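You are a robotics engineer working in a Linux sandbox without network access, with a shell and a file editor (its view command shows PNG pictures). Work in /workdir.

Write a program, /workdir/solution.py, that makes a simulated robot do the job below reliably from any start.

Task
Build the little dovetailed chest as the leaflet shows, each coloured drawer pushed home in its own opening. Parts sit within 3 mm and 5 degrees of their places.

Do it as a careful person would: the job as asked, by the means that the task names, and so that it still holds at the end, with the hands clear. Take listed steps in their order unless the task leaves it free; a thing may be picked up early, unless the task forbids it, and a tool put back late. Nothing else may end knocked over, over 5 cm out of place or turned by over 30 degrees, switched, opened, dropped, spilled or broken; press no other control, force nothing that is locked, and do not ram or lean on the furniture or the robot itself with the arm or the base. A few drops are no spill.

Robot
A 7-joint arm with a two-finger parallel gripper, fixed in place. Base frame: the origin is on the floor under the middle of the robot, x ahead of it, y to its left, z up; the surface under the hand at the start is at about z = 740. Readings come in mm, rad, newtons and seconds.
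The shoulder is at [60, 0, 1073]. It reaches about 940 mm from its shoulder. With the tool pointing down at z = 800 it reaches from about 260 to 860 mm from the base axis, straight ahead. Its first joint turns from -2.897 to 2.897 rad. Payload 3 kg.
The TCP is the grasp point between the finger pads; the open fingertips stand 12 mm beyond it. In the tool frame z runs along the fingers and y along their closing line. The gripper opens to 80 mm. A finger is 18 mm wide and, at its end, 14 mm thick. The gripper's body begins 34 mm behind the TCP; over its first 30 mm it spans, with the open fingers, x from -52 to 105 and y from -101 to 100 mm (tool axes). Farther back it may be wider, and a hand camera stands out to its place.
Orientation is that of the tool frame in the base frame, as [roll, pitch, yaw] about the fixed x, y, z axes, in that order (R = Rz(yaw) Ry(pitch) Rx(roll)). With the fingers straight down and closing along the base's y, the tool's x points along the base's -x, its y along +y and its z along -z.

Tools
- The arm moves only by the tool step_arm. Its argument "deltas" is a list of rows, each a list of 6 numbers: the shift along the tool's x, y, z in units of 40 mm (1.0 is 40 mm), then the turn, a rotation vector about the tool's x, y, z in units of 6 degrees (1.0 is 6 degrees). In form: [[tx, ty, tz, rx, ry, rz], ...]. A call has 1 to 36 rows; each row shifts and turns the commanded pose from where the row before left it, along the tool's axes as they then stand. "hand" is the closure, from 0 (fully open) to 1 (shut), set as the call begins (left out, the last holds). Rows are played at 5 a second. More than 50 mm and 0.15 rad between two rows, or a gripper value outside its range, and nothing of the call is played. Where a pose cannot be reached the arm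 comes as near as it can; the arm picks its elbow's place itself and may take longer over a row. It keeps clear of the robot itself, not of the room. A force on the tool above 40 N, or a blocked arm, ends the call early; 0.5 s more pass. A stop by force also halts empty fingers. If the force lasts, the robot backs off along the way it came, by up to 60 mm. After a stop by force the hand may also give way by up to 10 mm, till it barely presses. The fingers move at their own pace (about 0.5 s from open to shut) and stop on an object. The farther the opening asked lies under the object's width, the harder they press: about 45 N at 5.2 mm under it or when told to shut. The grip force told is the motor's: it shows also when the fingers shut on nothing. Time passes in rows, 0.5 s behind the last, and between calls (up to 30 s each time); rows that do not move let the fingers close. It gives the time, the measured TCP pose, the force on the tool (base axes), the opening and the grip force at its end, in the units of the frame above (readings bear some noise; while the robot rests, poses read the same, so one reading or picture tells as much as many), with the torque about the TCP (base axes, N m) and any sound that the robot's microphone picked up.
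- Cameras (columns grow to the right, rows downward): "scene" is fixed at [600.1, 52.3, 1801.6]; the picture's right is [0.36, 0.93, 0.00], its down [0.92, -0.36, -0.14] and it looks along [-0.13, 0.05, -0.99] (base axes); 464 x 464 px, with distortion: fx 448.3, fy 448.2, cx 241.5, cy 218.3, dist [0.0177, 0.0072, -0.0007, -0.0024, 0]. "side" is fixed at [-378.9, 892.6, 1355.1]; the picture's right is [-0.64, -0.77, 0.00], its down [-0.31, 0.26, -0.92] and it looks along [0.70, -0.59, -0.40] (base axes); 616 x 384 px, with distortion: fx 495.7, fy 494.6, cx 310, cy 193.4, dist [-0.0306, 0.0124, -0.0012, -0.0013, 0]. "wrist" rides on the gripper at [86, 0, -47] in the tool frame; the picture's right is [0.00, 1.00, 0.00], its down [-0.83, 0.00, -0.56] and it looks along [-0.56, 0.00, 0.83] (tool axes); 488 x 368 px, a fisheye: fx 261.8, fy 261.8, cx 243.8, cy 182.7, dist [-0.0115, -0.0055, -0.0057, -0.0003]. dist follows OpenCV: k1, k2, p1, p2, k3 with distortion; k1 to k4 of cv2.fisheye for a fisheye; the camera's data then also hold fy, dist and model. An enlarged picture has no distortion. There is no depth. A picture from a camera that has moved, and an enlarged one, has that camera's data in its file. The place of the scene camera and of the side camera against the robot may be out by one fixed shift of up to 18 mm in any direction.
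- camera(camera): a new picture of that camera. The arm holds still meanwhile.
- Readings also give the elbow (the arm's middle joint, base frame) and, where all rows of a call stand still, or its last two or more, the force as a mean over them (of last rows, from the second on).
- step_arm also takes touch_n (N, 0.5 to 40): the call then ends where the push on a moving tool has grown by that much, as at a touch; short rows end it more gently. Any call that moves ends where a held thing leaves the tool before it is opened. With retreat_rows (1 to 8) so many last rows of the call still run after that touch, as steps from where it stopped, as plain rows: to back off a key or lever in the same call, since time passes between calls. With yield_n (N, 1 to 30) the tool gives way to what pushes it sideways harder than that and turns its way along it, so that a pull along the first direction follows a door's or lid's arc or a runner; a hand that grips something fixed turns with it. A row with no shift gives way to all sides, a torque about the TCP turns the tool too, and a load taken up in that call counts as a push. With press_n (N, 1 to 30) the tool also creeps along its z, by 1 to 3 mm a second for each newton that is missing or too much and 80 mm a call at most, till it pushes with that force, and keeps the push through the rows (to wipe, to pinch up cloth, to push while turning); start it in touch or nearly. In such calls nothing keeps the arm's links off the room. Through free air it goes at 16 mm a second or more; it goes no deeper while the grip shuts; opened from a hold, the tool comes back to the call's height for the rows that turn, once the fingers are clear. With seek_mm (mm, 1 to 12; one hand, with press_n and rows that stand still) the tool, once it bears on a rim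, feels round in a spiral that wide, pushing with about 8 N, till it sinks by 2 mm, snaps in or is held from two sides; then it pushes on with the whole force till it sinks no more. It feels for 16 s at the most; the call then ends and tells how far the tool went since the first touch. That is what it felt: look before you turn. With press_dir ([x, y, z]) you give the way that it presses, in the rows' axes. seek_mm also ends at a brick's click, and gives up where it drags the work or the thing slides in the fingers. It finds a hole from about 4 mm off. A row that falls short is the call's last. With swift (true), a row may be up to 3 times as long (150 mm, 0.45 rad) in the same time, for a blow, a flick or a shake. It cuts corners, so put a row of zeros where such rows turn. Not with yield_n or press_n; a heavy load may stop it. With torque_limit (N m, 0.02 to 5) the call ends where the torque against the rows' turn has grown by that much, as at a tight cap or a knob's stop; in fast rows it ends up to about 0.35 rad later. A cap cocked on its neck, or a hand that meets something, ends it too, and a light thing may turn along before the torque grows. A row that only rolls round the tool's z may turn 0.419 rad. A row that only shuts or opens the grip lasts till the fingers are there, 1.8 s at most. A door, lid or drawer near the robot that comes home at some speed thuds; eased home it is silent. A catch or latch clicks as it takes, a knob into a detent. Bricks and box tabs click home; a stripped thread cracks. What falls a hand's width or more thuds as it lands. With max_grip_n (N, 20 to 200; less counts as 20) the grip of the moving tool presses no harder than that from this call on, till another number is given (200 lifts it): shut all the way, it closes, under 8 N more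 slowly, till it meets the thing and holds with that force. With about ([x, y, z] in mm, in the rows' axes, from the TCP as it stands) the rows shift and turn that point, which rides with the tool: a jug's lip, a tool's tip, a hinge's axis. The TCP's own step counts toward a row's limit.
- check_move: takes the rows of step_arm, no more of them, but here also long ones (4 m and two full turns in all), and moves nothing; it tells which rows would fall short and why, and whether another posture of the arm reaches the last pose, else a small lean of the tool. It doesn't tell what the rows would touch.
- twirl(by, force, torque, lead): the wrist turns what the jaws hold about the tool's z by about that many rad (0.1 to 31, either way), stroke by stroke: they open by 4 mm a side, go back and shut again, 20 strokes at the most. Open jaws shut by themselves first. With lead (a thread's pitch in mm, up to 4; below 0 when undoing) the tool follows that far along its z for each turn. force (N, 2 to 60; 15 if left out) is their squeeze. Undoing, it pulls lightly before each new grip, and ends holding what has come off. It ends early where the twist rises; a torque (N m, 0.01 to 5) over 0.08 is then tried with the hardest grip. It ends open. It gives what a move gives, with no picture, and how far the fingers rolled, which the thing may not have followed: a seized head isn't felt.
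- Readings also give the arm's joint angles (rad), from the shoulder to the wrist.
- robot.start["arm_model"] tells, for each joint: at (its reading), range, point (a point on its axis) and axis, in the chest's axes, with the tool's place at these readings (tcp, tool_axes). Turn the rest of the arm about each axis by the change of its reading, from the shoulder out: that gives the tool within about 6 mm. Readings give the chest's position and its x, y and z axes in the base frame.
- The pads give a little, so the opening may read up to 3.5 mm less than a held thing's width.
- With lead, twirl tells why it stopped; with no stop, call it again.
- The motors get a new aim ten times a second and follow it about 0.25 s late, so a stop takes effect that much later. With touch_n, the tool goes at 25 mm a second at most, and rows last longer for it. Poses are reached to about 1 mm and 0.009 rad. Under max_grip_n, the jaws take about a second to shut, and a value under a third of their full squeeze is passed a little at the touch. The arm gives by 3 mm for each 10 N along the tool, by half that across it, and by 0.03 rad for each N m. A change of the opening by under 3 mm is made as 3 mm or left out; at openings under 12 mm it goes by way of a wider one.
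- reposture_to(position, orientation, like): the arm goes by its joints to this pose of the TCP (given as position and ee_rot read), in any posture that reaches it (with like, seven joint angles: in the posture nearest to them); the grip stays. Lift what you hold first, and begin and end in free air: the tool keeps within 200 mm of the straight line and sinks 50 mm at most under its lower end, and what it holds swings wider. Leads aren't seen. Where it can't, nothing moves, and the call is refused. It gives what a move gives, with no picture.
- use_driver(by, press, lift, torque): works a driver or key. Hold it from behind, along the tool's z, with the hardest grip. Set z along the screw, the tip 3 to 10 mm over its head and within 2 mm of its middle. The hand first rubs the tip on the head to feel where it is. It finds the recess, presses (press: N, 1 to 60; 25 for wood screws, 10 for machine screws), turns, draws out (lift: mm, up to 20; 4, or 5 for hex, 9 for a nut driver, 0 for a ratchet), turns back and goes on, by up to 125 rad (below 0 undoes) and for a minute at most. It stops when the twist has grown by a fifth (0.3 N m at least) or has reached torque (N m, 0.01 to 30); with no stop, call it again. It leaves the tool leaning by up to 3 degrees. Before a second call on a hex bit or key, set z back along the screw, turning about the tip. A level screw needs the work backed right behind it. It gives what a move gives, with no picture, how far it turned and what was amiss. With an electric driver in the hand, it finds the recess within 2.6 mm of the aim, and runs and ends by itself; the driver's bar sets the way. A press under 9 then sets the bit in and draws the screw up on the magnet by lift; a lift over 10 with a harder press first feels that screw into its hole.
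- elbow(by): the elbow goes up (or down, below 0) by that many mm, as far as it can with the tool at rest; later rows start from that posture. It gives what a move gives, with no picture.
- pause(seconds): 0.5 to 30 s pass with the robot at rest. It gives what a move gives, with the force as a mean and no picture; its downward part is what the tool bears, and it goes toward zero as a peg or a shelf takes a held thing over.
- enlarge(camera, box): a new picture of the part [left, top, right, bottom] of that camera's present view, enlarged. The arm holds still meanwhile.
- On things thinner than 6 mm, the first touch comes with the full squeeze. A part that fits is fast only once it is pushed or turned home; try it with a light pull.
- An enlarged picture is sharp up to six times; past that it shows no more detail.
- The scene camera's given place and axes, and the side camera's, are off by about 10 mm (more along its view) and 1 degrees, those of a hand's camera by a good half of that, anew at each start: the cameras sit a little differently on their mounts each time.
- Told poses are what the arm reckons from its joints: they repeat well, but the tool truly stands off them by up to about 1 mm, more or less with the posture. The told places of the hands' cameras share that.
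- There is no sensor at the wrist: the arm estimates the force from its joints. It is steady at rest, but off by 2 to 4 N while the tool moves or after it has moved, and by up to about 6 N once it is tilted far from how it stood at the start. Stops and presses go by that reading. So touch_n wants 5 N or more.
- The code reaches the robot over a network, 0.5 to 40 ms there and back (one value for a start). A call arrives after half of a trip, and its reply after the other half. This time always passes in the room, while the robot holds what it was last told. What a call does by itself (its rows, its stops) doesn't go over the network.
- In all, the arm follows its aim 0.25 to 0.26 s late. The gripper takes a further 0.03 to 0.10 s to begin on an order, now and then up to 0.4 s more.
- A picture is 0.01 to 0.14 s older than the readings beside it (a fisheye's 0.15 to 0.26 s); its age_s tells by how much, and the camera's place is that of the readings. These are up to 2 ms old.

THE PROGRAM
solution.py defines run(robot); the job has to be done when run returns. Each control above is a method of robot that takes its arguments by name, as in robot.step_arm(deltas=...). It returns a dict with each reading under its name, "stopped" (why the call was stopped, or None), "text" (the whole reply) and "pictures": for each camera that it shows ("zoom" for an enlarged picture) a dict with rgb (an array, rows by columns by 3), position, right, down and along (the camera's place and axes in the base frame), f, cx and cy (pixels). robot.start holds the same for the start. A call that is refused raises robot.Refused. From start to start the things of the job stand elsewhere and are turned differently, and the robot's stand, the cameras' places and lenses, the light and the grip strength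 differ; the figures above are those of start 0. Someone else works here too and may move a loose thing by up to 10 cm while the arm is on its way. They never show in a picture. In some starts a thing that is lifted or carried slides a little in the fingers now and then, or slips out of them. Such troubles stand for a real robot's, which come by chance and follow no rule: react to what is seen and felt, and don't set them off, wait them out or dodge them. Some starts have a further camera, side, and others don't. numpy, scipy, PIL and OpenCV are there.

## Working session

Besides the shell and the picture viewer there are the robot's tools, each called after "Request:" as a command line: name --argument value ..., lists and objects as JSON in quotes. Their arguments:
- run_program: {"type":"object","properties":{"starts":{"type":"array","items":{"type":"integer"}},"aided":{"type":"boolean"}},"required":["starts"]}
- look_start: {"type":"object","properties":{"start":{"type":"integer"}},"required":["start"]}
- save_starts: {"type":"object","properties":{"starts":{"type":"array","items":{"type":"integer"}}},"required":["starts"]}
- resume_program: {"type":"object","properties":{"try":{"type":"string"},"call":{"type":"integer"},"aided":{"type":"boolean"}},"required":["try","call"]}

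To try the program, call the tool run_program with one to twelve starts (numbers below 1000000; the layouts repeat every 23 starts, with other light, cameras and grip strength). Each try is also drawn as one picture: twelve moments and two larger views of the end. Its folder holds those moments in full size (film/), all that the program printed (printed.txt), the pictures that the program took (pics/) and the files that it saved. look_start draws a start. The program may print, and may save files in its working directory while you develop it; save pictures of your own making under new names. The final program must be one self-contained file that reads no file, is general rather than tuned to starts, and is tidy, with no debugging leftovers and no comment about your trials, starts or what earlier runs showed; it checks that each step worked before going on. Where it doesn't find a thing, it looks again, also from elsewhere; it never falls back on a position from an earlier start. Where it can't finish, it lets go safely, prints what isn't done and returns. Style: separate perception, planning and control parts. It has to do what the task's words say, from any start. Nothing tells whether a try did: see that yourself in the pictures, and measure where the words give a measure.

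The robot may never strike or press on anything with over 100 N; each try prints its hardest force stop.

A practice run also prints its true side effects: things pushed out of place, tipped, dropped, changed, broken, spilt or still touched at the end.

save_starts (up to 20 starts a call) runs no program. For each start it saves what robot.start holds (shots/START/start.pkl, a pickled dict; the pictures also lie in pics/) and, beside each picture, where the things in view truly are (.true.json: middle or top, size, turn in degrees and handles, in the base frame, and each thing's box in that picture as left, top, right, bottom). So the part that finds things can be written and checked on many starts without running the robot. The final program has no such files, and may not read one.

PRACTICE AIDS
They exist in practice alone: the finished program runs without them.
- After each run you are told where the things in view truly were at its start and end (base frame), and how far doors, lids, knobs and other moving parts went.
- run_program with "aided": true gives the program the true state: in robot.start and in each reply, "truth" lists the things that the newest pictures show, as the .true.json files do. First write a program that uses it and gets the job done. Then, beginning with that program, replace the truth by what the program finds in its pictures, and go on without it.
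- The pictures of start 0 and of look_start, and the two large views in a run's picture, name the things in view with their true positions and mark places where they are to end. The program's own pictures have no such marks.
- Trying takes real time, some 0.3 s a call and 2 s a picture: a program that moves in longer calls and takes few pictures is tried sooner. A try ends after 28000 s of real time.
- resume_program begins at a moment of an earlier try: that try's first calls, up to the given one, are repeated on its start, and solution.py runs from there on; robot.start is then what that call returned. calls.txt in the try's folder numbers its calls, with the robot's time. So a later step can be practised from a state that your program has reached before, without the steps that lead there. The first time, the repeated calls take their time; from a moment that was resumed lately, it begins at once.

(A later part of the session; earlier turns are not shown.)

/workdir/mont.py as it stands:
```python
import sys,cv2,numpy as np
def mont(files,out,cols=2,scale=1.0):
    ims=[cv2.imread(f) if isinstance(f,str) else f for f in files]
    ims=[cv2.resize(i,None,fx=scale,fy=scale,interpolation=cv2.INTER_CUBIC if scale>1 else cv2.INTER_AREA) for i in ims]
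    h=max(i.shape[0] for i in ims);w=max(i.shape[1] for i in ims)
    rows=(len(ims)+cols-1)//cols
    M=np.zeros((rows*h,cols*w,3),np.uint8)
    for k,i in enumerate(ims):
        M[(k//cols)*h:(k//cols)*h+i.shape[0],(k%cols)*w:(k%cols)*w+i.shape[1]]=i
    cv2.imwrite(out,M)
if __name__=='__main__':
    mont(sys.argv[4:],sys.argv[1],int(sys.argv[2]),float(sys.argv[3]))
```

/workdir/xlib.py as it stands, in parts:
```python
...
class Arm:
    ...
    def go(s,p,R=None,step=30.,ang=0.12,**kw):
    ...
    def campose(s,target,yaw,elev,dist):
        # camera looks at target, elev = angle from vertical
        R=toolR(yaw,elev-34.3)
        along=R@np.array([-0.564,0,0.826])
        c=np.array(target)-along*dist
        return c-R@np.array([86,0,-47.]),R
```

View /workdir/v/a.png

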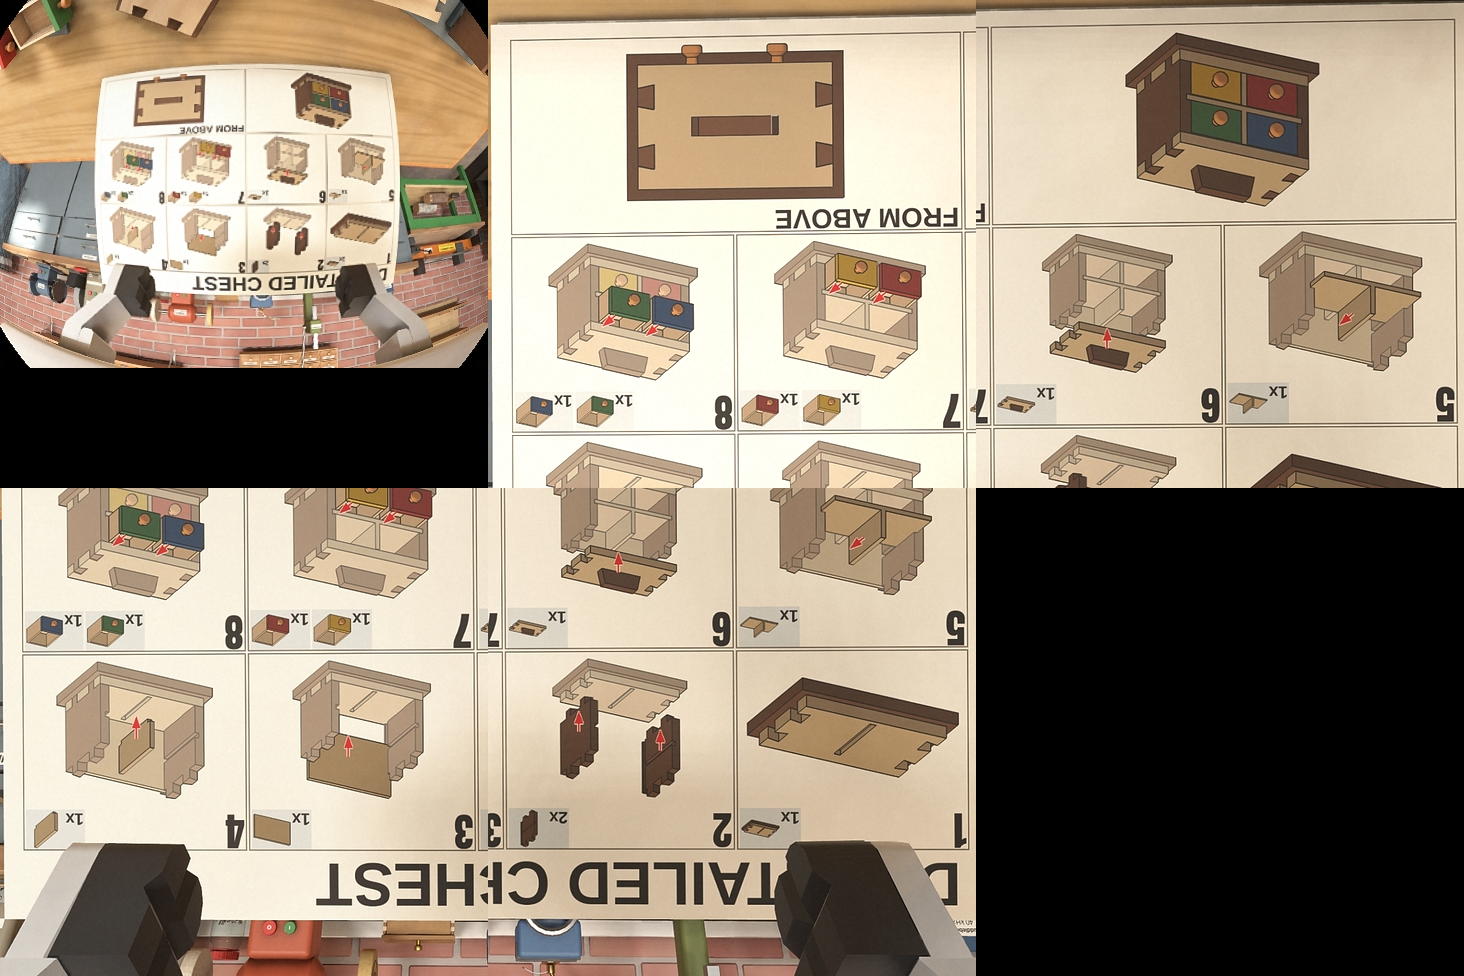

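View /workdir/v/b.png

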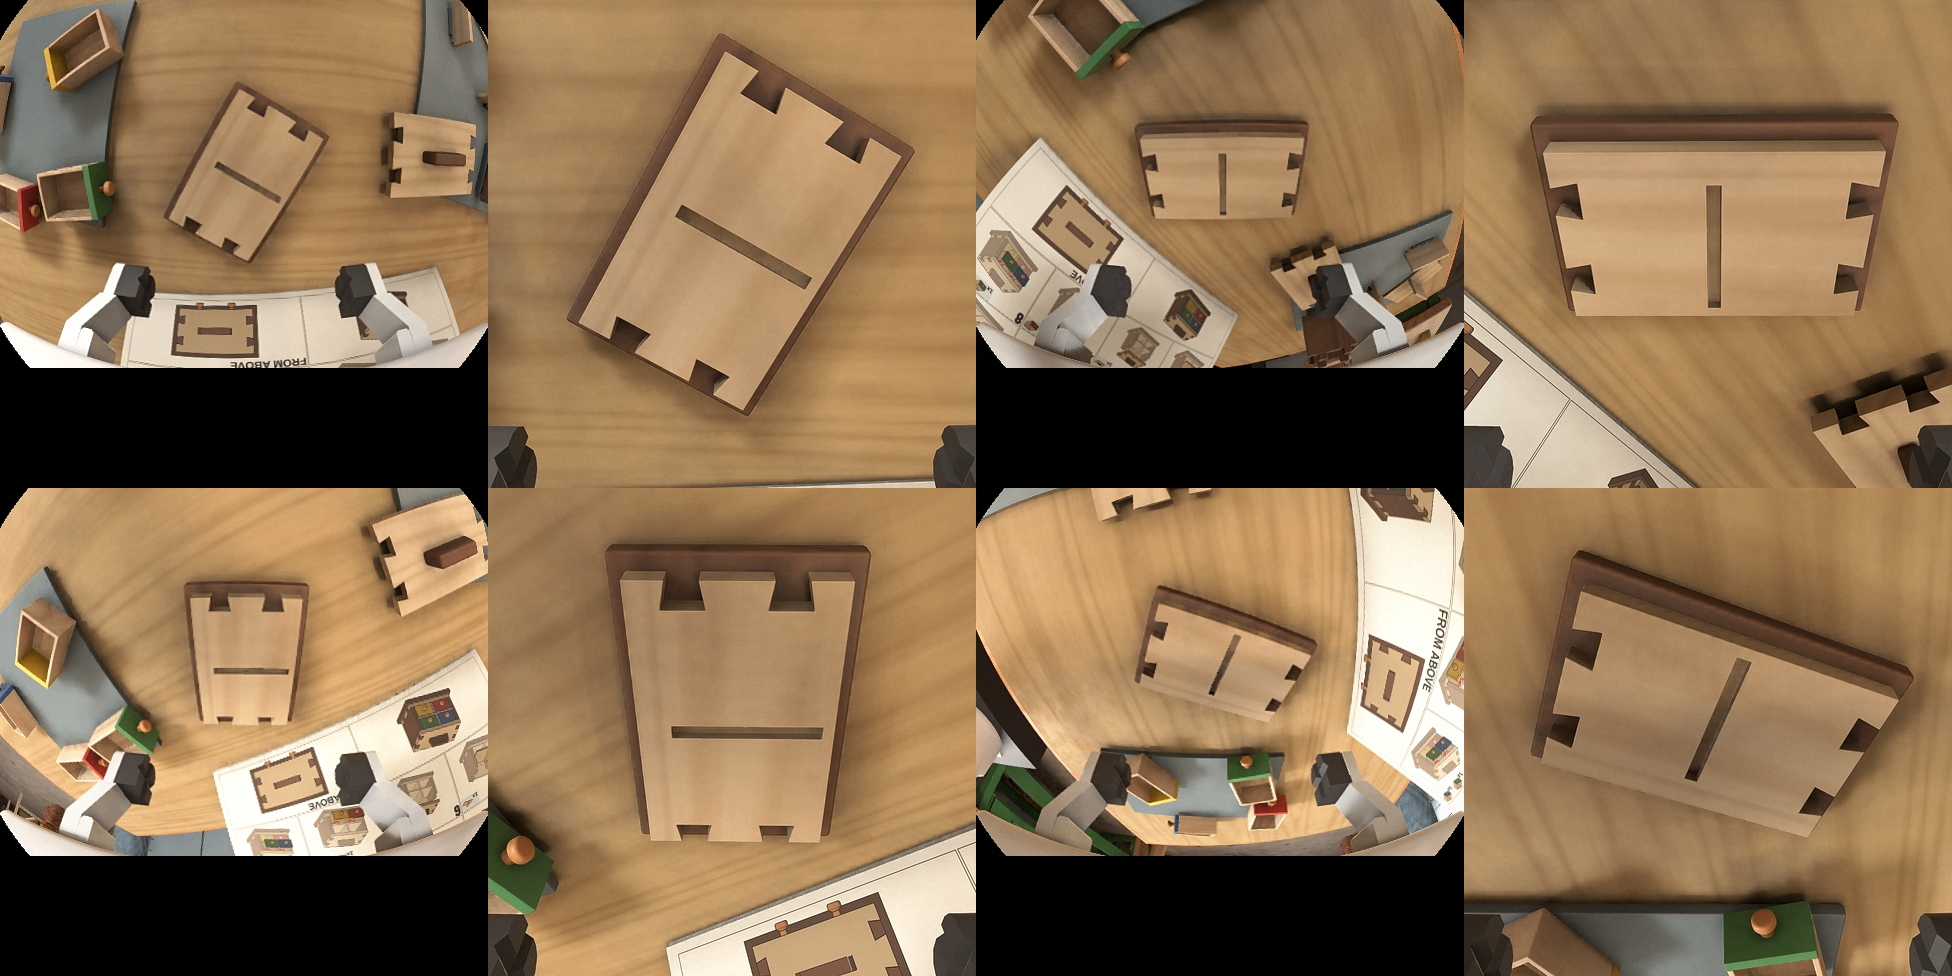

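```bash
cd /workdir; cat xlib.py > solution.py; cat >> solution.py <<'E'
def run(robot):
    a=Arm(robot)
    def look(t,yaw,el,d,hw=110):
        p,R=a.campose(t,yaw,el,d)
        hi=max(a.p[2],p[2],1000)
        if np.linalg.norm(p-a.p)>120:
            a.go([a.p[0],a.p[1],hi]); a.go([p[0],p[1],hi],R)
        a.go(p,R); a.go(p,R)
        r=robot.enlarge(camera='wrist',box=[244-hw,183-hw,244+hw,183+hw])
    for yaw,el in [(-14,10),(40,40),(76,45),(120,35),(-50,40),(-90,40)]:
        look([584,438,825],yaw,el,240,85)
    for yaw,el in [(-14,10),(50,45),(-60,40)]:
        look([376,349,775],yaw,el,220,65)
    for yaw,el in [(25,10),(70,40),(-30,40),(115,40)]:
        look([386,478,770],yaw,el,250,85)
    for yaw,el in [(0,10),(40,40),(-30,40)]:
        look([491,444,800],yaw,el,260,85)
    for yaw,el in [(0,5),(40,40),(-40,40),(90,40)]:
        look([564,293,765],yaw,el,270,85)
    for yaw,el in [(22,5),(70,40),(-20,45),(112,50),(-68,40)]:
        look([449,-117,770],yaw,el,210,75)
E
```

```text
(no output)
```

Request:
run_program --starts '[0]' --aided true

```text
start 0: the program ran to its end; ended at 109 s after 87 calls; force stops 0; side effects: none; picture: runs/006_start0/film.png
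truly, at the start (base frame, mm): chest base middle [590.0, 64.0, 753.0], turned 150.0 degrees; chest side middle [592.0, 469.0, 803.0], turned 76.0 degrees; chest side middle [576.0, 407.0, 803.0], turned -104.0 degrees; chest back panel middle [491.0, 444.0, 791.0], turned -104.0 degrees; chest divider middle [376.0, 349.0, 772.0], turned -104.0 degrees; chest shelf middle [386.0, 478.0, 772.0], turned 25.0 degrees; chest top middle [564.0, 293.0, 768.0], turned -90.0 degrees; red brad drawer middle [617.0, -244.0, 769.0], turned 167.0 degrees; yellow brad drawer middle [449.0, -117.0, 769.0], turned 22.0 degrees; blue brad drawer middle [463.0, -297.0, 766.0], turned -112.0 degrees; green brad drawer middle [601.0, -120.0, 769.0], turned -175.0 degrees; drawer board middle [499.0, -184.0, 745.0], turned -100.0 degrees; carcase board middle [482.0, 400.0, 751.0], turned -104.0 degrees; chest leaflet middle [827.0, 134.0, 873.0], turned -88.0 degrees
truly, at the end (base frame, mm): chest base middle [590.0, 64.0, 753.0], turned 150.0 degrees; chest side middle [592.0, 469.0, 803.0], turned 76.0 degrees; chest side middle [576.0, 407.0, 803.0], turned -104.0 degrees; chest back panel middle [491.0, 444.0, 791.0], turned -104.0 degrees; chest divider middle [376.0, 349.0, 772.0], turned -104.0 degrees; chest shelf middle [386.0, 478.0, 772.0], turned 25.0 degrees; chest top middle [564.0, 293.0, 768.0], turned -90.0 degrees; red brad drawer middle [617.0, -244.0, 769.0], turned 167.0 degrees; yellow brad drawer middle [449.0, -117.0, 769.0], turned 22.0 degrees; blue brad drawer middle [463.0, -297.0, 766.0], turned -112.0 degrees; green brad drawer middle [601.0, -120.0, 769.0], turned -175.0 degrees; drawer board middle [499.0, -184.0, 745.0], turned -100.0 degrees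; chest leaflet middle [827.0, 134.0, 873.0], turned -88.0 degrees

go [500.09 239.37 933.57] err [ 1.11 -0.27  0.63] [-0.01 -0.04  0.02] F [0.8, 1.4, -0.1] gap 80.0 0.1 None t 73.4 real 1.7
go [500.09 239.37 933.57] err [ 1.01 -0.27  0.53] [-0.05 -0.08  0.02] F [0.4, 1.2, -0.1] gap 80.0 0.0 None t 74.1 real 0.6
go [500.09 346.63 933.57] err [ 1.21 -0.63  0.23] [ 0.04  0.08 -0.03] F [0.3, 1.0, -0.1] gap 80.0 0.1 None t 77.0 real 2.2
go [500.09 346.63 933.57] err [ 1.01 -0.13  0.13] [0.07 0.05 0.21] F [0.2, 1.0, -0.2] gap 80.0 0.0 None t 77.7 real 0.7
go [ 500.09  346.63 1000.  ] err [ 0.41 -0.43 -0.6 ] [0.07 0.05 0.21] F [-1.1, 1.3, -1.3] gap 80.0 0.0 None t 78.9 real 0.9
go [ 564.    209.57 1000.  ] err [ 1.1   0.33 -0.1 ] [0.14 0.09 0.4 ] F [-0.7, 0.8, 0.4] gap 80.0 0.0 None t 83.2 real 3.2
go [564.   209.57 933.57] err [ 1.1  -0.07 -0.37] [0.09 0.2  0.24] F [-0.5, 0.5, -0.5] gap 80.0 0.1 None t 84.3 real 1.2
go [564.   209.57 933.57] err [ 0.9  -0.07 -0.07] [0.09 0.09 0.23] F [-0.5, 0.6, -0.2] gap 80.0 0.1 None t 85.0 real 0.6
go [ 564.    209.57 1000.  ] err [ 0.5  -0.17  0.1 ] [0.09 0.09 0.23] F [0.6, 0.5, -0.8] gap 80.0 0.2 None t 86.1 real 0.9
go [ 480.15 -104.41 1000.  ] err [ 1.45 -0.29  0.  ] [ 0.14 -0.27 -0.1 ] F [-0.6, 1.0, -1.8] gap 80.0 0.0 None t 88.8 real 2.0
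go [ 480.15 -104.41  896.16] err [ 1.55 -0.39 -0.36] [-0.04 -0.1   0.14] F [0.2, -0.7, -1.1] gap 80.0 0.0 None t 90.2 real 1.1
go [ 480.15 -104.41  896.16] err [ 1.45 -0.29 -0.56] [-0.   -0.21  0.14] F [-0.1, -0.3, -1.2] gap 80.0 0.0 None t 90.9 real 0.5
go [ 433.66 -159.14  892.61] err [ 1.74 -0.06 -0.91] [ 0.09 -0.01  0.22] F [0.1, 2.0, -0.2] gap 80.0 0.0 None t 93.5 real 2.0
go [ 433.66 -159.14  892.61] err [ 1.84  0.14 -0.81] [ 0.05 -0.11  0.1 ] F [-0.1, 1.8, -0.4] gap 80.0 0.1 None t 94.2 real 0.6
go [396.98 -98.07 888.24] err [ 0.72 -0.43 -0.54] [ 0.06 -0.1   0.1 ] F [-0.5, 0.1, 0.0] gap 80.0 0.0 None t 97.5 real 2.6
go [396.98 -98.07 888.24] err [ 0.92 -0.43 -0.44] [ 0.06 -0.1   0.33] F [-0.3, 0.1, -0.2] gap 80.0 0.0 None t 98.2 real 0.6
go [ 473.52 -177.68  882.96] err [ 1.48  0.38 -0.16] [ 0.03 -0.08  0.37] F [0.1, 0.3, -1.0] gap 80.0 0.1 None t 102.8 real 3.6
go [ 473.52 -177.68  882.96] err [ 1.68  0.18 -0.26] [-0.07 -0.12  0.19] F [0.0, 0.3, -1.0] gap 80.0 0.0 None t 103.5 real 0.7
go [432.2  -75.43 892.61] err [ 10.8  -21.77  -2.61] [ -1.5    3.09 -42.03] F [-1.3, 0.3, -1.6] gap 80.0 0.0 None t 108.6 real 3.4
go [432.2  -75.43 892.61] err [ 10.7  -21.77  -2.61] [ -1.56   3.15 -42.04] F [-1.2, 0.4, -1.3] gap 80.0 0.0 None t 109.3 real 0.7
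```

```bash
cd /workdir; P=runs/006_start0/pics; F=($(ls $P/*zoom.png)); echo ${F[@]} | sed 's#runs/006_start0/pics/##g'; python3 mont.py v/a.png 3 1 ${F[@]:0:9}; python3 mont.py v/b.png 4 0.8 ${F[@]:9:16}
```

```text
006_zoom.png 009_zoom.png 013_zoom.png 016_zoom.png 020_zoom.png 023_zoom.png 029_zoom.png 033_zoom.png 036_zoom.png 040_zoom.png 043_zoom.png 047_zoom.png 053_zoom.png 057_zoom.png 060_zoom.png 064_zoom.png 070_zoom.png 073_zoom.png 077_zoom.png 083_zoom.png 089_zoom.png 093_zoom.png 096_zoom.png 100_zoom.png 104_zoom.png
```

View /workdir/v/a.png

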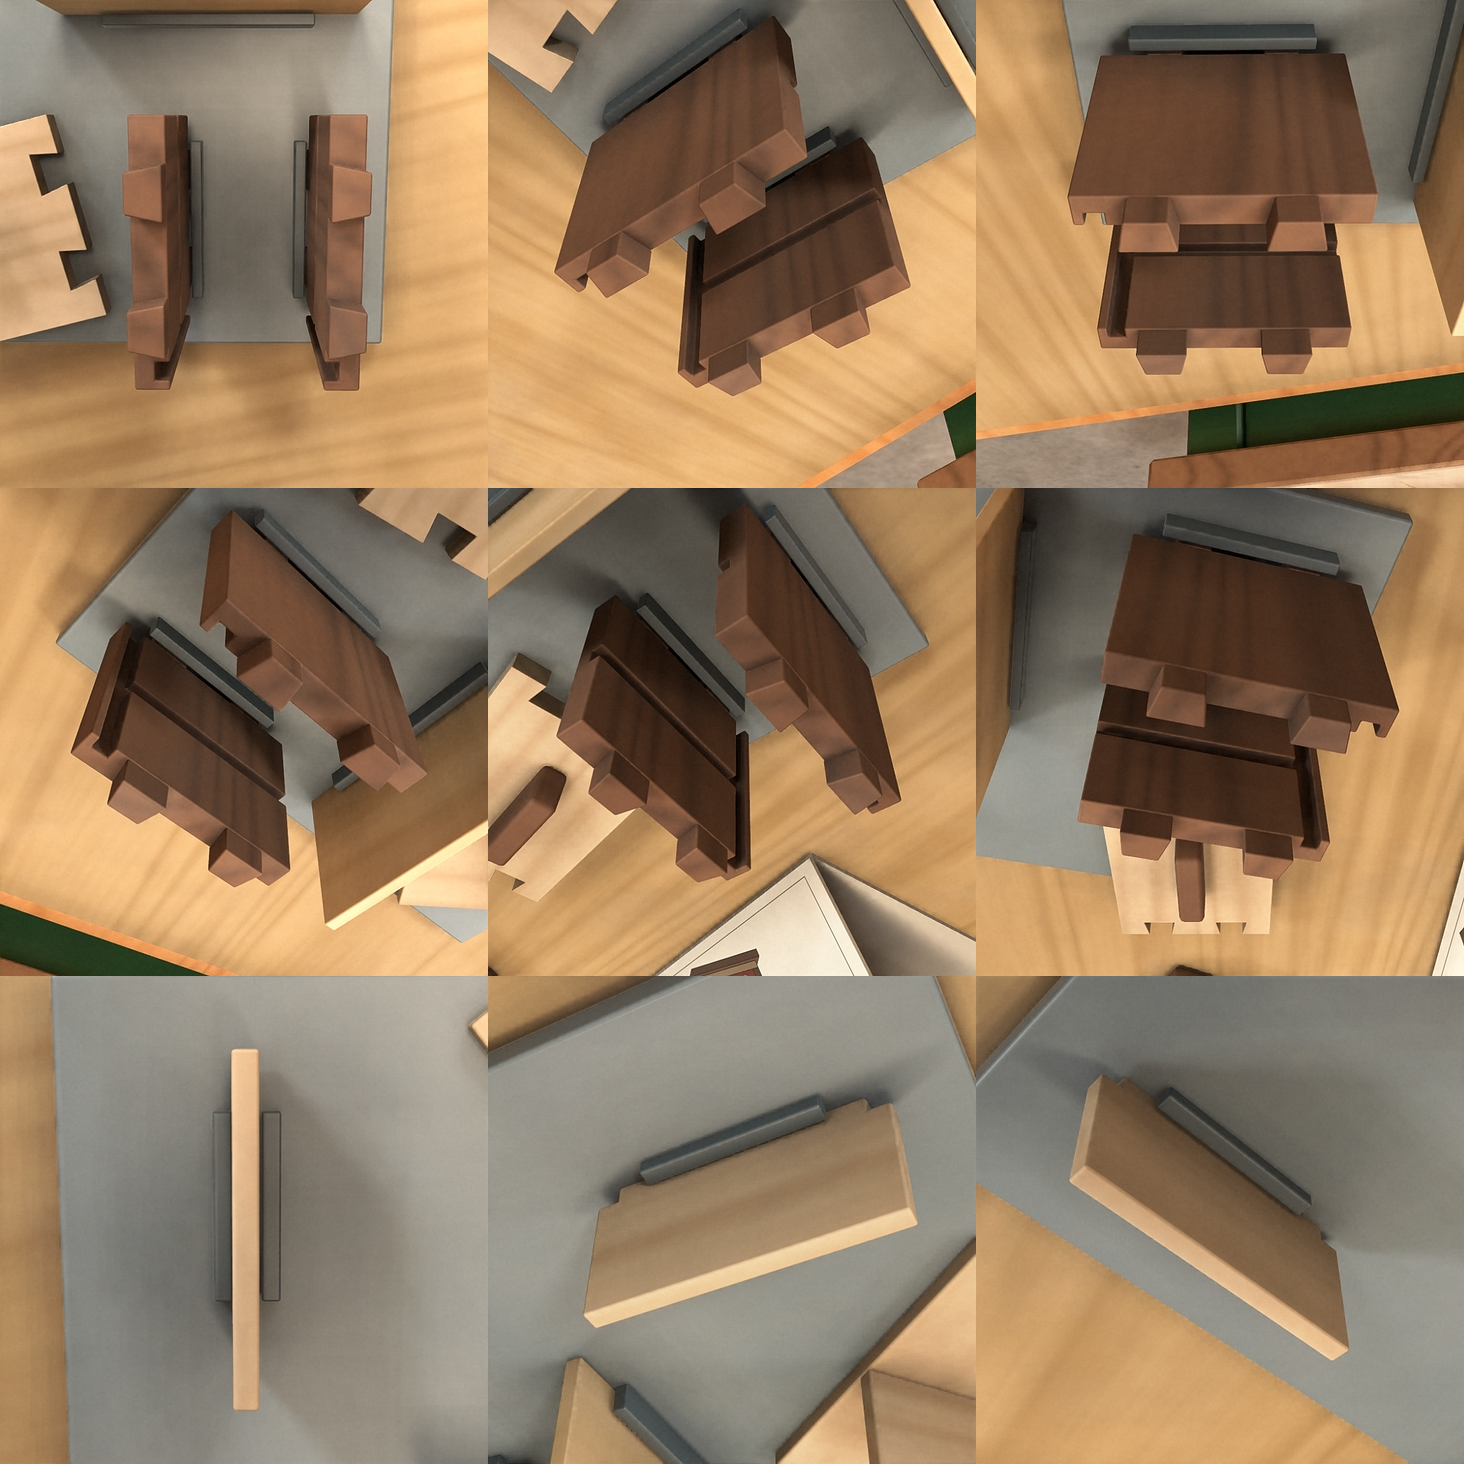

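View /workdir/v/b.png

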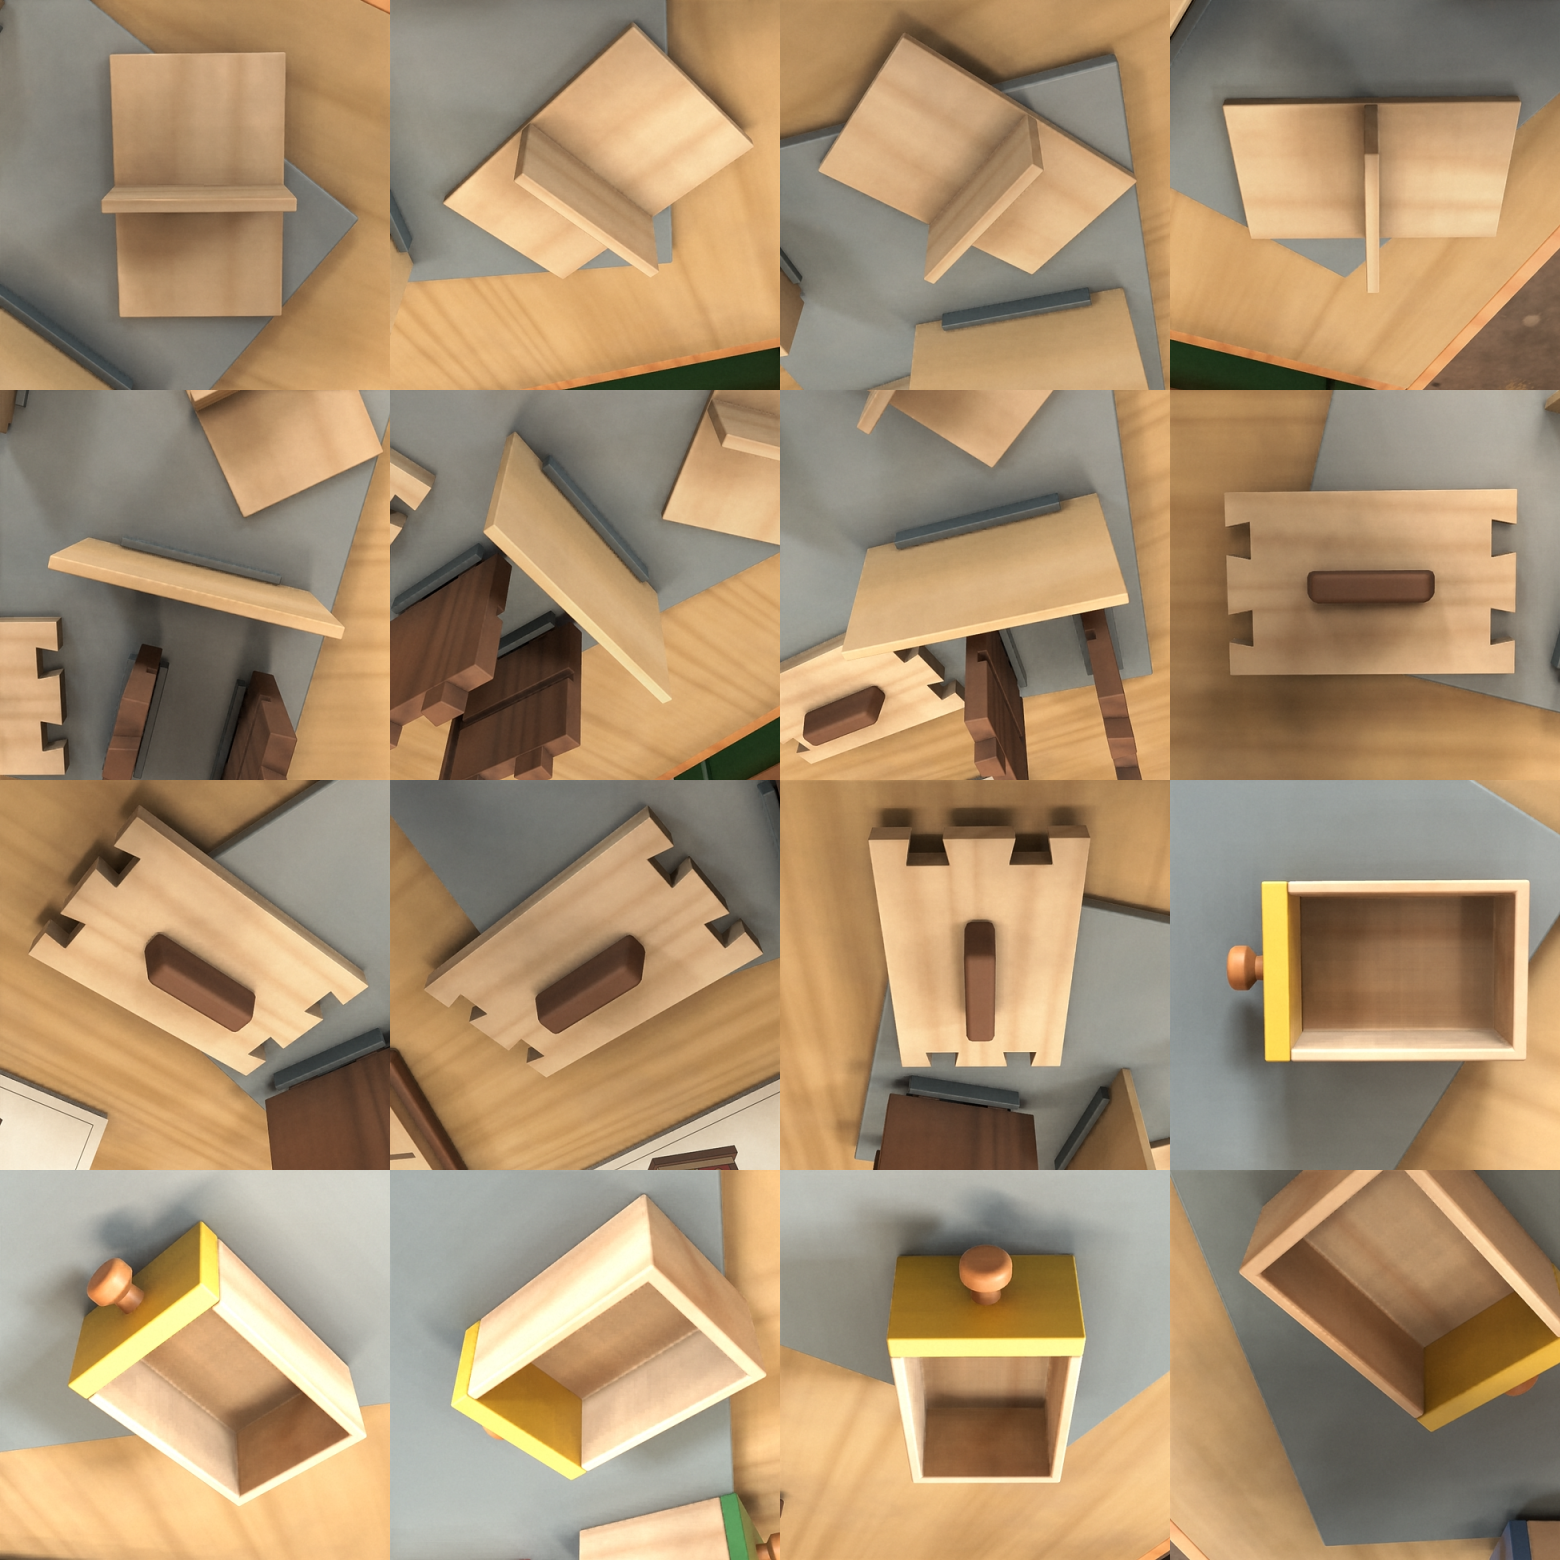

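```bash
mkdir -p /workdir/dev; cd /workdir/dev; cat > meas.py <<'E'
"""dev only: bundle-adjust part dimensions from zoom pictures"""
import numpy as np, cv2, json, glob, sys
from scipy.spatial.transform import Rotation as Rot
from scipy.spatial import ConvexHull
def T(p=(0,0,0),rv=(0,0,0)):
    M=np.eye(4); M[:3,:3]=Rot.from_rotvec(rv).as_matrix(); M[:3,3]=p; return M
def Tz(p,yaw): return T(p,(0,0,np.radians(yaw)))
def ap(M,P): return P@M[:3,:3].T+M[:3,3]
def prism(poly,z0,z1,mat=1):
    poly=np.array(poly,float); n=len(poly)
    V=np.vstack([np.c_[poly,np.full(n,z0)],np.c_[poly,np.full(n,z1)]])
    E=[(i,(i+1)%n) for i in range(n)]+[(n+i,n+(i+1)%n) for i in range(n)]+[(i,n+i) for i in range(n)]
    return V,E,mat
def box(x0,x1,y0,y1,z0,z1,mat=1): return prism([(x0,y0),(x1,y0),(x1,y1),(x0,y1)],z0,z1,mat)
def tails(d,z0,z1):
    S=[];L,W,xi,yc,wi,wo=d['L'],d['W'],d['xi'],d['yc'],d['wi'],d['wo']
    for s in(-1,1):
        S.append(prism([(s*xi,-yc+wi),(s*L,-yc+wo),(s*L,yc-wo),(s*xi,yc-wi)],z0,z1))
        for t in(-1,1):
            S.append(prism([(s*xi,t*(yc+wi)),(s*L,t*(yc+wo)),(s*L,t*W),(s*xi,t*W)],z0,z1))
    return S
def base(d):
    z0,z1=d['z0'],26;xi,W=d['xi'],d['W']
    return [box(-d['PL'],d['PL'],-d['PW'],d['PW'],0,z0,2),box(-xi,-d['sw'],-W,W,z0,z1),box(d['sw'],xi,-W,W,z0,z1),
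      box(-d['sw'],d['sw'],-W,d['s0'],z0,z1),box(-d['sw'],d['sw'],d['s1'],W,z0,z1),box(-d['sw'],d['sw'],d['s0'],d['s1'],z0,z1-d['sd'])]+tails(d,z0,z1)
Dbase=dict(PL=80,PW=54,z0=14,L=72,W=46,xi=59.6,yc=24,wi=10.5,wo=8,sw=3.4,s0=-42,s1=29,sd=5)
def top(d):
    return [box(-d['xi'],d['xi'],-d['W'],d['W'],0,d['t']),box(-d['hl'],d['hl'],-d['hw'],d['hw'],d['t'],d['hh'],2)]+tails(d,0,d['t'])
Dtop=dict(L=72,W=46,xi=59.6,yc=24,wi=10.5,wo=8,t=12,hl=28,hw=7,hh=35)
def side(d):
    # inner face at -x
    t,W,H=d['t'],d['W'],d['H'];g=-t+d['gd'];h=-t+d['hd']
    S=[box(-t,t,-W,d['g0'],-H,-d['hw']),box(-t,t,-W,d['g0'],d['hw'],H),box(h,t,-W,d['g0'],-d['hw'],d['hw']),box(g,t,d['g0'],d['g1'],-H,H),box(-t,t,d['g1'],W,-H,H)]
    for s in(-1,1):
        for y in(-d['yc'],d['yc']):
            S.append(prism([(d['pi'],y-d['wi']),(d['po'],y-d['wo']),(d['po'],y+d['wo']),(d['pi'],y+d['wi'])],s*H,s*d['P']))
    return S
Dside=dict(t=6,W=46,H=40,gd=5,hd=5,g0=36,g1=43,hw=3.4,yc=24,wi=10,wo=7.5,pi=-6,po=6,P=51.5)
def divider(d): return [box(-d['t'],d['t'],-d['W'],d['W'],d['z0'],d['H']),box(-d['t'],d['t'],d['y0'],d['y1'],0,d['z0'])]
Ddiv=dict(t=3,W=41,z0=4.5,H=41,y0=-37,y1=33)
def shelf(d): return [box(-d['L'],d['L'],-d['W'],d['W'],0,d['t']),box(-d['f'],d['f'],-d['fW'],d['fW'],d['t'],d['H'])]
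Dshelf=dict(L=64.5,W=41,t=6,f=3,fW=41,H=43)
def back(d): return [box(-d['L'],d['L'],-d['t'],d['t'],0,d['H'])]
Dback=dict(L=64.5,t=3,H=79.5)
def drawer(d):
    w,H,y0,y1,y2,t=d['w'],d['H'],d['y0'],d['y1'],d['y2'],d['t']
    return [box(-d['fw'],d['fw'],y0,y1,0,d['fH'],2),box(-w,-w+t,y1,y2,0,H),box(w-t,w,y1,y2,0,H),box(-w+t,w-t,y2-t,y2,0,H),box(-w+t,w-t,y1,y2-t,0,d['b'])]
Ddrawer=dict(w=28,fw=28,H=36,fH=36,y0=-34,y1=-27,y2=48,t=4,b=4)
def planes(S): return [np.unique(ConvexHull(V).equations.round(6),axis=0) for V,E,m in S]
def samples(S,ds=1.5):
    PL=planes(S);out=[];off=0
    for V,E,m in S:
        for i,j in E:
            l=np.linalg.norm(V[j]-V[i]); n=int(l/ds)
            for t in (np.arange(n)+.5)/max(n,1):
                if min(t,1-t)*l>0.7: out.append((off+i,off+j,t))
        off+=len(V)
    out=np.array(out);I,J,t=out[:,0].astype(int),out[:,1].astype(int),out[:,2]
    A=np.vstack([s[0] for s in S]);P=A[I]+(A[J]-A[I])*t[:,None];D=A[J]-A[I];D/=np.linalg.norm(D,axis=1)[:,None]
    u=np.cross(D,[.31,.53,.79]);u/=np.linalg.norm(u,axis=1)[:,None];v=np.cross(D,u)
    an=np.arange(24)*2*np.pi/24+.013
    Q=P[:,None]+.45*(u[:,None]*np.cos(an)[:,None]+v[:,None]*np.sin(an)[:,None])
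    lab=np.zeros(Q.shape[:2],int)
    for pl,s in zip(PL,S): lab[(Q@pl[:,:3].T+pl[:,3]).max(2)<=0]=s[2]
    air=(lab==0).sum(1);two=(lab==1).any(1)&(lab==2).any(1)
    k=(air>0)&((abs(air-12)>2)|two)
    _,ui=np.unique((P[k]*2).round(),axis=0,return_index=True)
    idx=np.where(k)[0][ui]
    return I[idx],J[idx],t[idx]
def hidden(P,c,PL,eps=.25):
    h=np.zeros(len(P),bool);D=c-P
    for pl in PL:
        a=P@pl[:,:3].T+pl[:,3]+eps;b=D@pl[:,:3].T
        with np.errstate(all='ignore'): t=-a/b
        t0=np.where(b<0,t,-np.inf).max(1);t1=np.where(b>=0,t,np.inf).min(1)
        h|=(np.maximum(t0,0)<np.minimum(t1,1))
    return h
class View:
    def __init__(s,f):
        j=json.load(open(f[:-4]+'.json'));s.name=f
        s.bgr=cv2.imread(f);s.im=cv2.GaussianBlur(s.bgr.astype(np.float32),(0,0),.7)
        s.f,s.cx,s.cy=j['f'],j['cx'],j['cy'];s.T0=np.eye(4);s.T0[:3,:3]=Rot.from_matrix(np.array([j['right'],j['down'],j['along']]).T).as_matrix();s.T0[:3,3]=j['position']
    def proj(s,Pc): return Pc[:,:2]/Pc[:,2:]*s.f+[s.cx,s.cy]
def search(v,uv,tn,r):
    n=np.c_[-tn[:,1],tn[:,0]];o=np.arange(-r-1,r+1.01,.5);prof=0
    for a in(-1.5,0,1.5):
        q=(uv[:,None]+n[:,None]*o[:,None]+a*tn[:,None]).astype(np.float32)
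        prof=prof+cv2.remap(v.im,q[...,0],q[...,1],cv2.INTER_LINEAR,borderMode=cv2.BORDER_REPLICATE)/3
    g=np.linalg.norm(prof[:,2:]-prof[:,:-2],axis=2);o=o[1:-1]
    pk=(g[:,1:-1]>=g[:,:-2])&(g[:,1:-1]>g[:,2:])
    sc=np.where(pk,np.minimum(g[:,1:-1],25)*np.exp(-.5*(o[1:-1]/(.6*r))**2),0);k=sc.argmax(1)+1;i=np.arange(len(k))
    a,b,c=g[i,k-1],g[i,k],g[i,k+1]
    return o[k]+.25*(a-c)/np.minimum(a-2*b+c,-1e-6),np.where(sc.max(1)>0,b,0),n
def bundle(views,fn,D,poses,free,X=np.eye(4),rs=(30,20,12,8,5,3,3,2,2,2),out=None,others=(),fitX=False):
    D=dict(D);dv=np.zeros((len(views),6));dx=np.zeros(6);poses=list(poses)
    S=fn(D);I,J,t=samples(S)
    def pts(D):
        A=np.vstack([s[0] for s in fn(D)]);return A[I]+(A[J]-A[I])*t[:,None],A[J]-A[I]
    npz=len(poses)
    for it,r in enumerate(rs):
        fr=free if r<=5 else []
        P,Dd=pts(D);Dd=Dd/np.linalg.norm(Dd,axis=1)[:,None];PL=planes(fn(D))
        dP=[(pts({**D,k:D[k]+.01})[0]-P)/.01 for k in fr]
        N=6*npz+6*len(views)+6+len(fr);H=np.zeros((N,N));b=np.zeros(N);draw=[];res=[]
        for vi,v in enumerate(views):
            C=v.T0@X@T(dx[:3],dx[3:])@T(dv[vi,:3],dv[vi,3:]);im=cv2.resize(v.bgr,None,fx=2,fy=2)
            for pi,M in enumerate(poses):
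                W=ap(M,P);h=np.zeros(len(P),bool)
                for M2,PL2 in [(m,PL) for m in poses]+list(others):
                    Mi=np.linalg.inv(M2);h|=hidden(ap(Mi,W),ap(Mi,C[:3,3]),PL2)
                A=np.linalg.inv(C)@M;Pc=ap(A,P);uv=v.proj(Pc);tn=v.proj(ap(A,P+Dd*.1))-uv;tl=np.linalg.norm(tn,axis=1);tn/=tl[:,None]
                k=~h&(uv.min(1)>4)&(uv.max(1)<v.im.shape[0]-5)&(tl>.05)
                if k.sum()==0: continue
                e,g,n=search(v,uv[k],tn[k],r);Pk=Pc[k]
                w=np.clip((g-3)/12,0,1)/(1+(e/(.35*r))**2)**2
                Jc=np.c_[n*v.f/Pk[:,2:],-(n*Pk[:,:2]).sum(1)*v.f/Pk[:,2]**2]
                Jo=Jc@A[:3,:3];Jm=np.zeros((k.sum(),N))
                Jm[:,6*pi:6*pi+6]=np.c_[Jo,np.cross(P[k],Jo)]
                o=6*npz+6*vi;Jm[:,o:o+6]=-np.c_[Jc,np.cross(Pk,Jc)]
                o=6*npz+6*len(views);Jm[:,o:o+6]=-np.c_[Jc,np.cross(Pk,Jc)]
                for q,d in enumerate(dP): Jm[:,o+6+q]=(Jo*d[k]).sum(1)
                ws=w/(max(.25*r,.5)**2*4);H+=Jm.T@(Jm*ws[:,None]);b+=Jm.T@(e*ws);res+=list(e[w>.2])
                for u,nn,ee,ww in zip(uv[k],n,e,w):
                    cv2.circle(im,tuple(((u*2+.5)*16).astype(int)),14,(0,255,0) if ww>.3 else (0,0,255),-1,cv2.LINE_AA,4)
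            draw.append(im)
            o=6*npz+6*vi;pr=1/np.array([.25]*3+[.001]*3)**2;H[o:o+6,o:o+6]+=np.diag(pr);b[o:o+6]-=pr*dv[vi]
        o=6*npz+6*len(views);pr=1/(np.array([5]*3+[.01]*3) if fitX else np.array([.1]*3+[.0005]*3))**2;H[o:o+6,o:o+6]+=np.diag(pr);b[o:o+6]-=pr*dx
        for pi in range(npz): H[6*pi:6*pi+6,6*pi:6*pi+6]+=np.diag([1e-2]*3+[1e2]*3)
        for q in range(len(fr)): H[o+6+q,o+6+q]+=2
        x=np.linalg.solve(H,b)
        for pi in range(npz): poses[pi]=poses[pi]@T(x[6*pi:6*pi+3],x[6*pi+3:6*pi+6])
        dv+=x[6*npz:o].reshape(-1,6);dx+=x[o:o+6]
        for q,k in enumerate(fr): D[k]+=x[o+6+q]
    print('rms',np.std(res).round(2),len(res),{k:round(float(v),2) for k,v in D.items()})
    for M in poses: print(' pose',M[:3,3].round(2),Rot.from_matrix(M[:3,:3]).as_euler('xyz',degrees=True).round(2))
    print(' dx',dx[:3].round(2),np.degrees(dx[3:]).round(2),'dv',dv[:,:3].round(2).tolist())
    if out:
        sys.path.insert(0,'/workdir');from mont import mont;mont(draw,out,2 if len(draw)<5 else 3,.75 if len(draw)<5 else .6)
    return D,poses,X@T(dx[:3],dx[3:])
if __name__=='__main__':
    V=[View(f'/workdir/runs/005_start0/pics/{n:03d}_zoom.png') for n in(17,21,24,28,31)]
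    D,P,X=bundle(V,base,Dbase,[Tz([590,64,740],150)],[k for k in Dbase if k not in('L',)],fitX=True,out='/workdir/v/a.png',rs=(30,30,20,20,12,12,8,8,5,5,5,3,3,2,2,2))
    np.save('X0.npy',X)
E
python3 meas.py
```

```text
rms 0.29 4347 {'PL': 79.78, 'PW': 53.82, 'z0': 13.63, 'L': 72.0, 'W': 45.98, 'xi': 59.72, 'yc': 23.38, 'wi': 10.71, 'wo': 8.33, 'sw': 3.38, 's0': -40.51, 's1': 30.19, 'sd': 4.91}
 pose [590.11  63.55 739.95] [ -0.17   0.2  149.87]
 dx [-0.16 -2.68 -5.78] [-0.58 -0.44 -0.08] dv [[0.29, 0.09, -0.16], [0.16, -0.12, -0.41], [0.05, 0.08, 0.24], [-0.12, 0.25, 0.7], [-0.38, -0.31, -0.38]]
```

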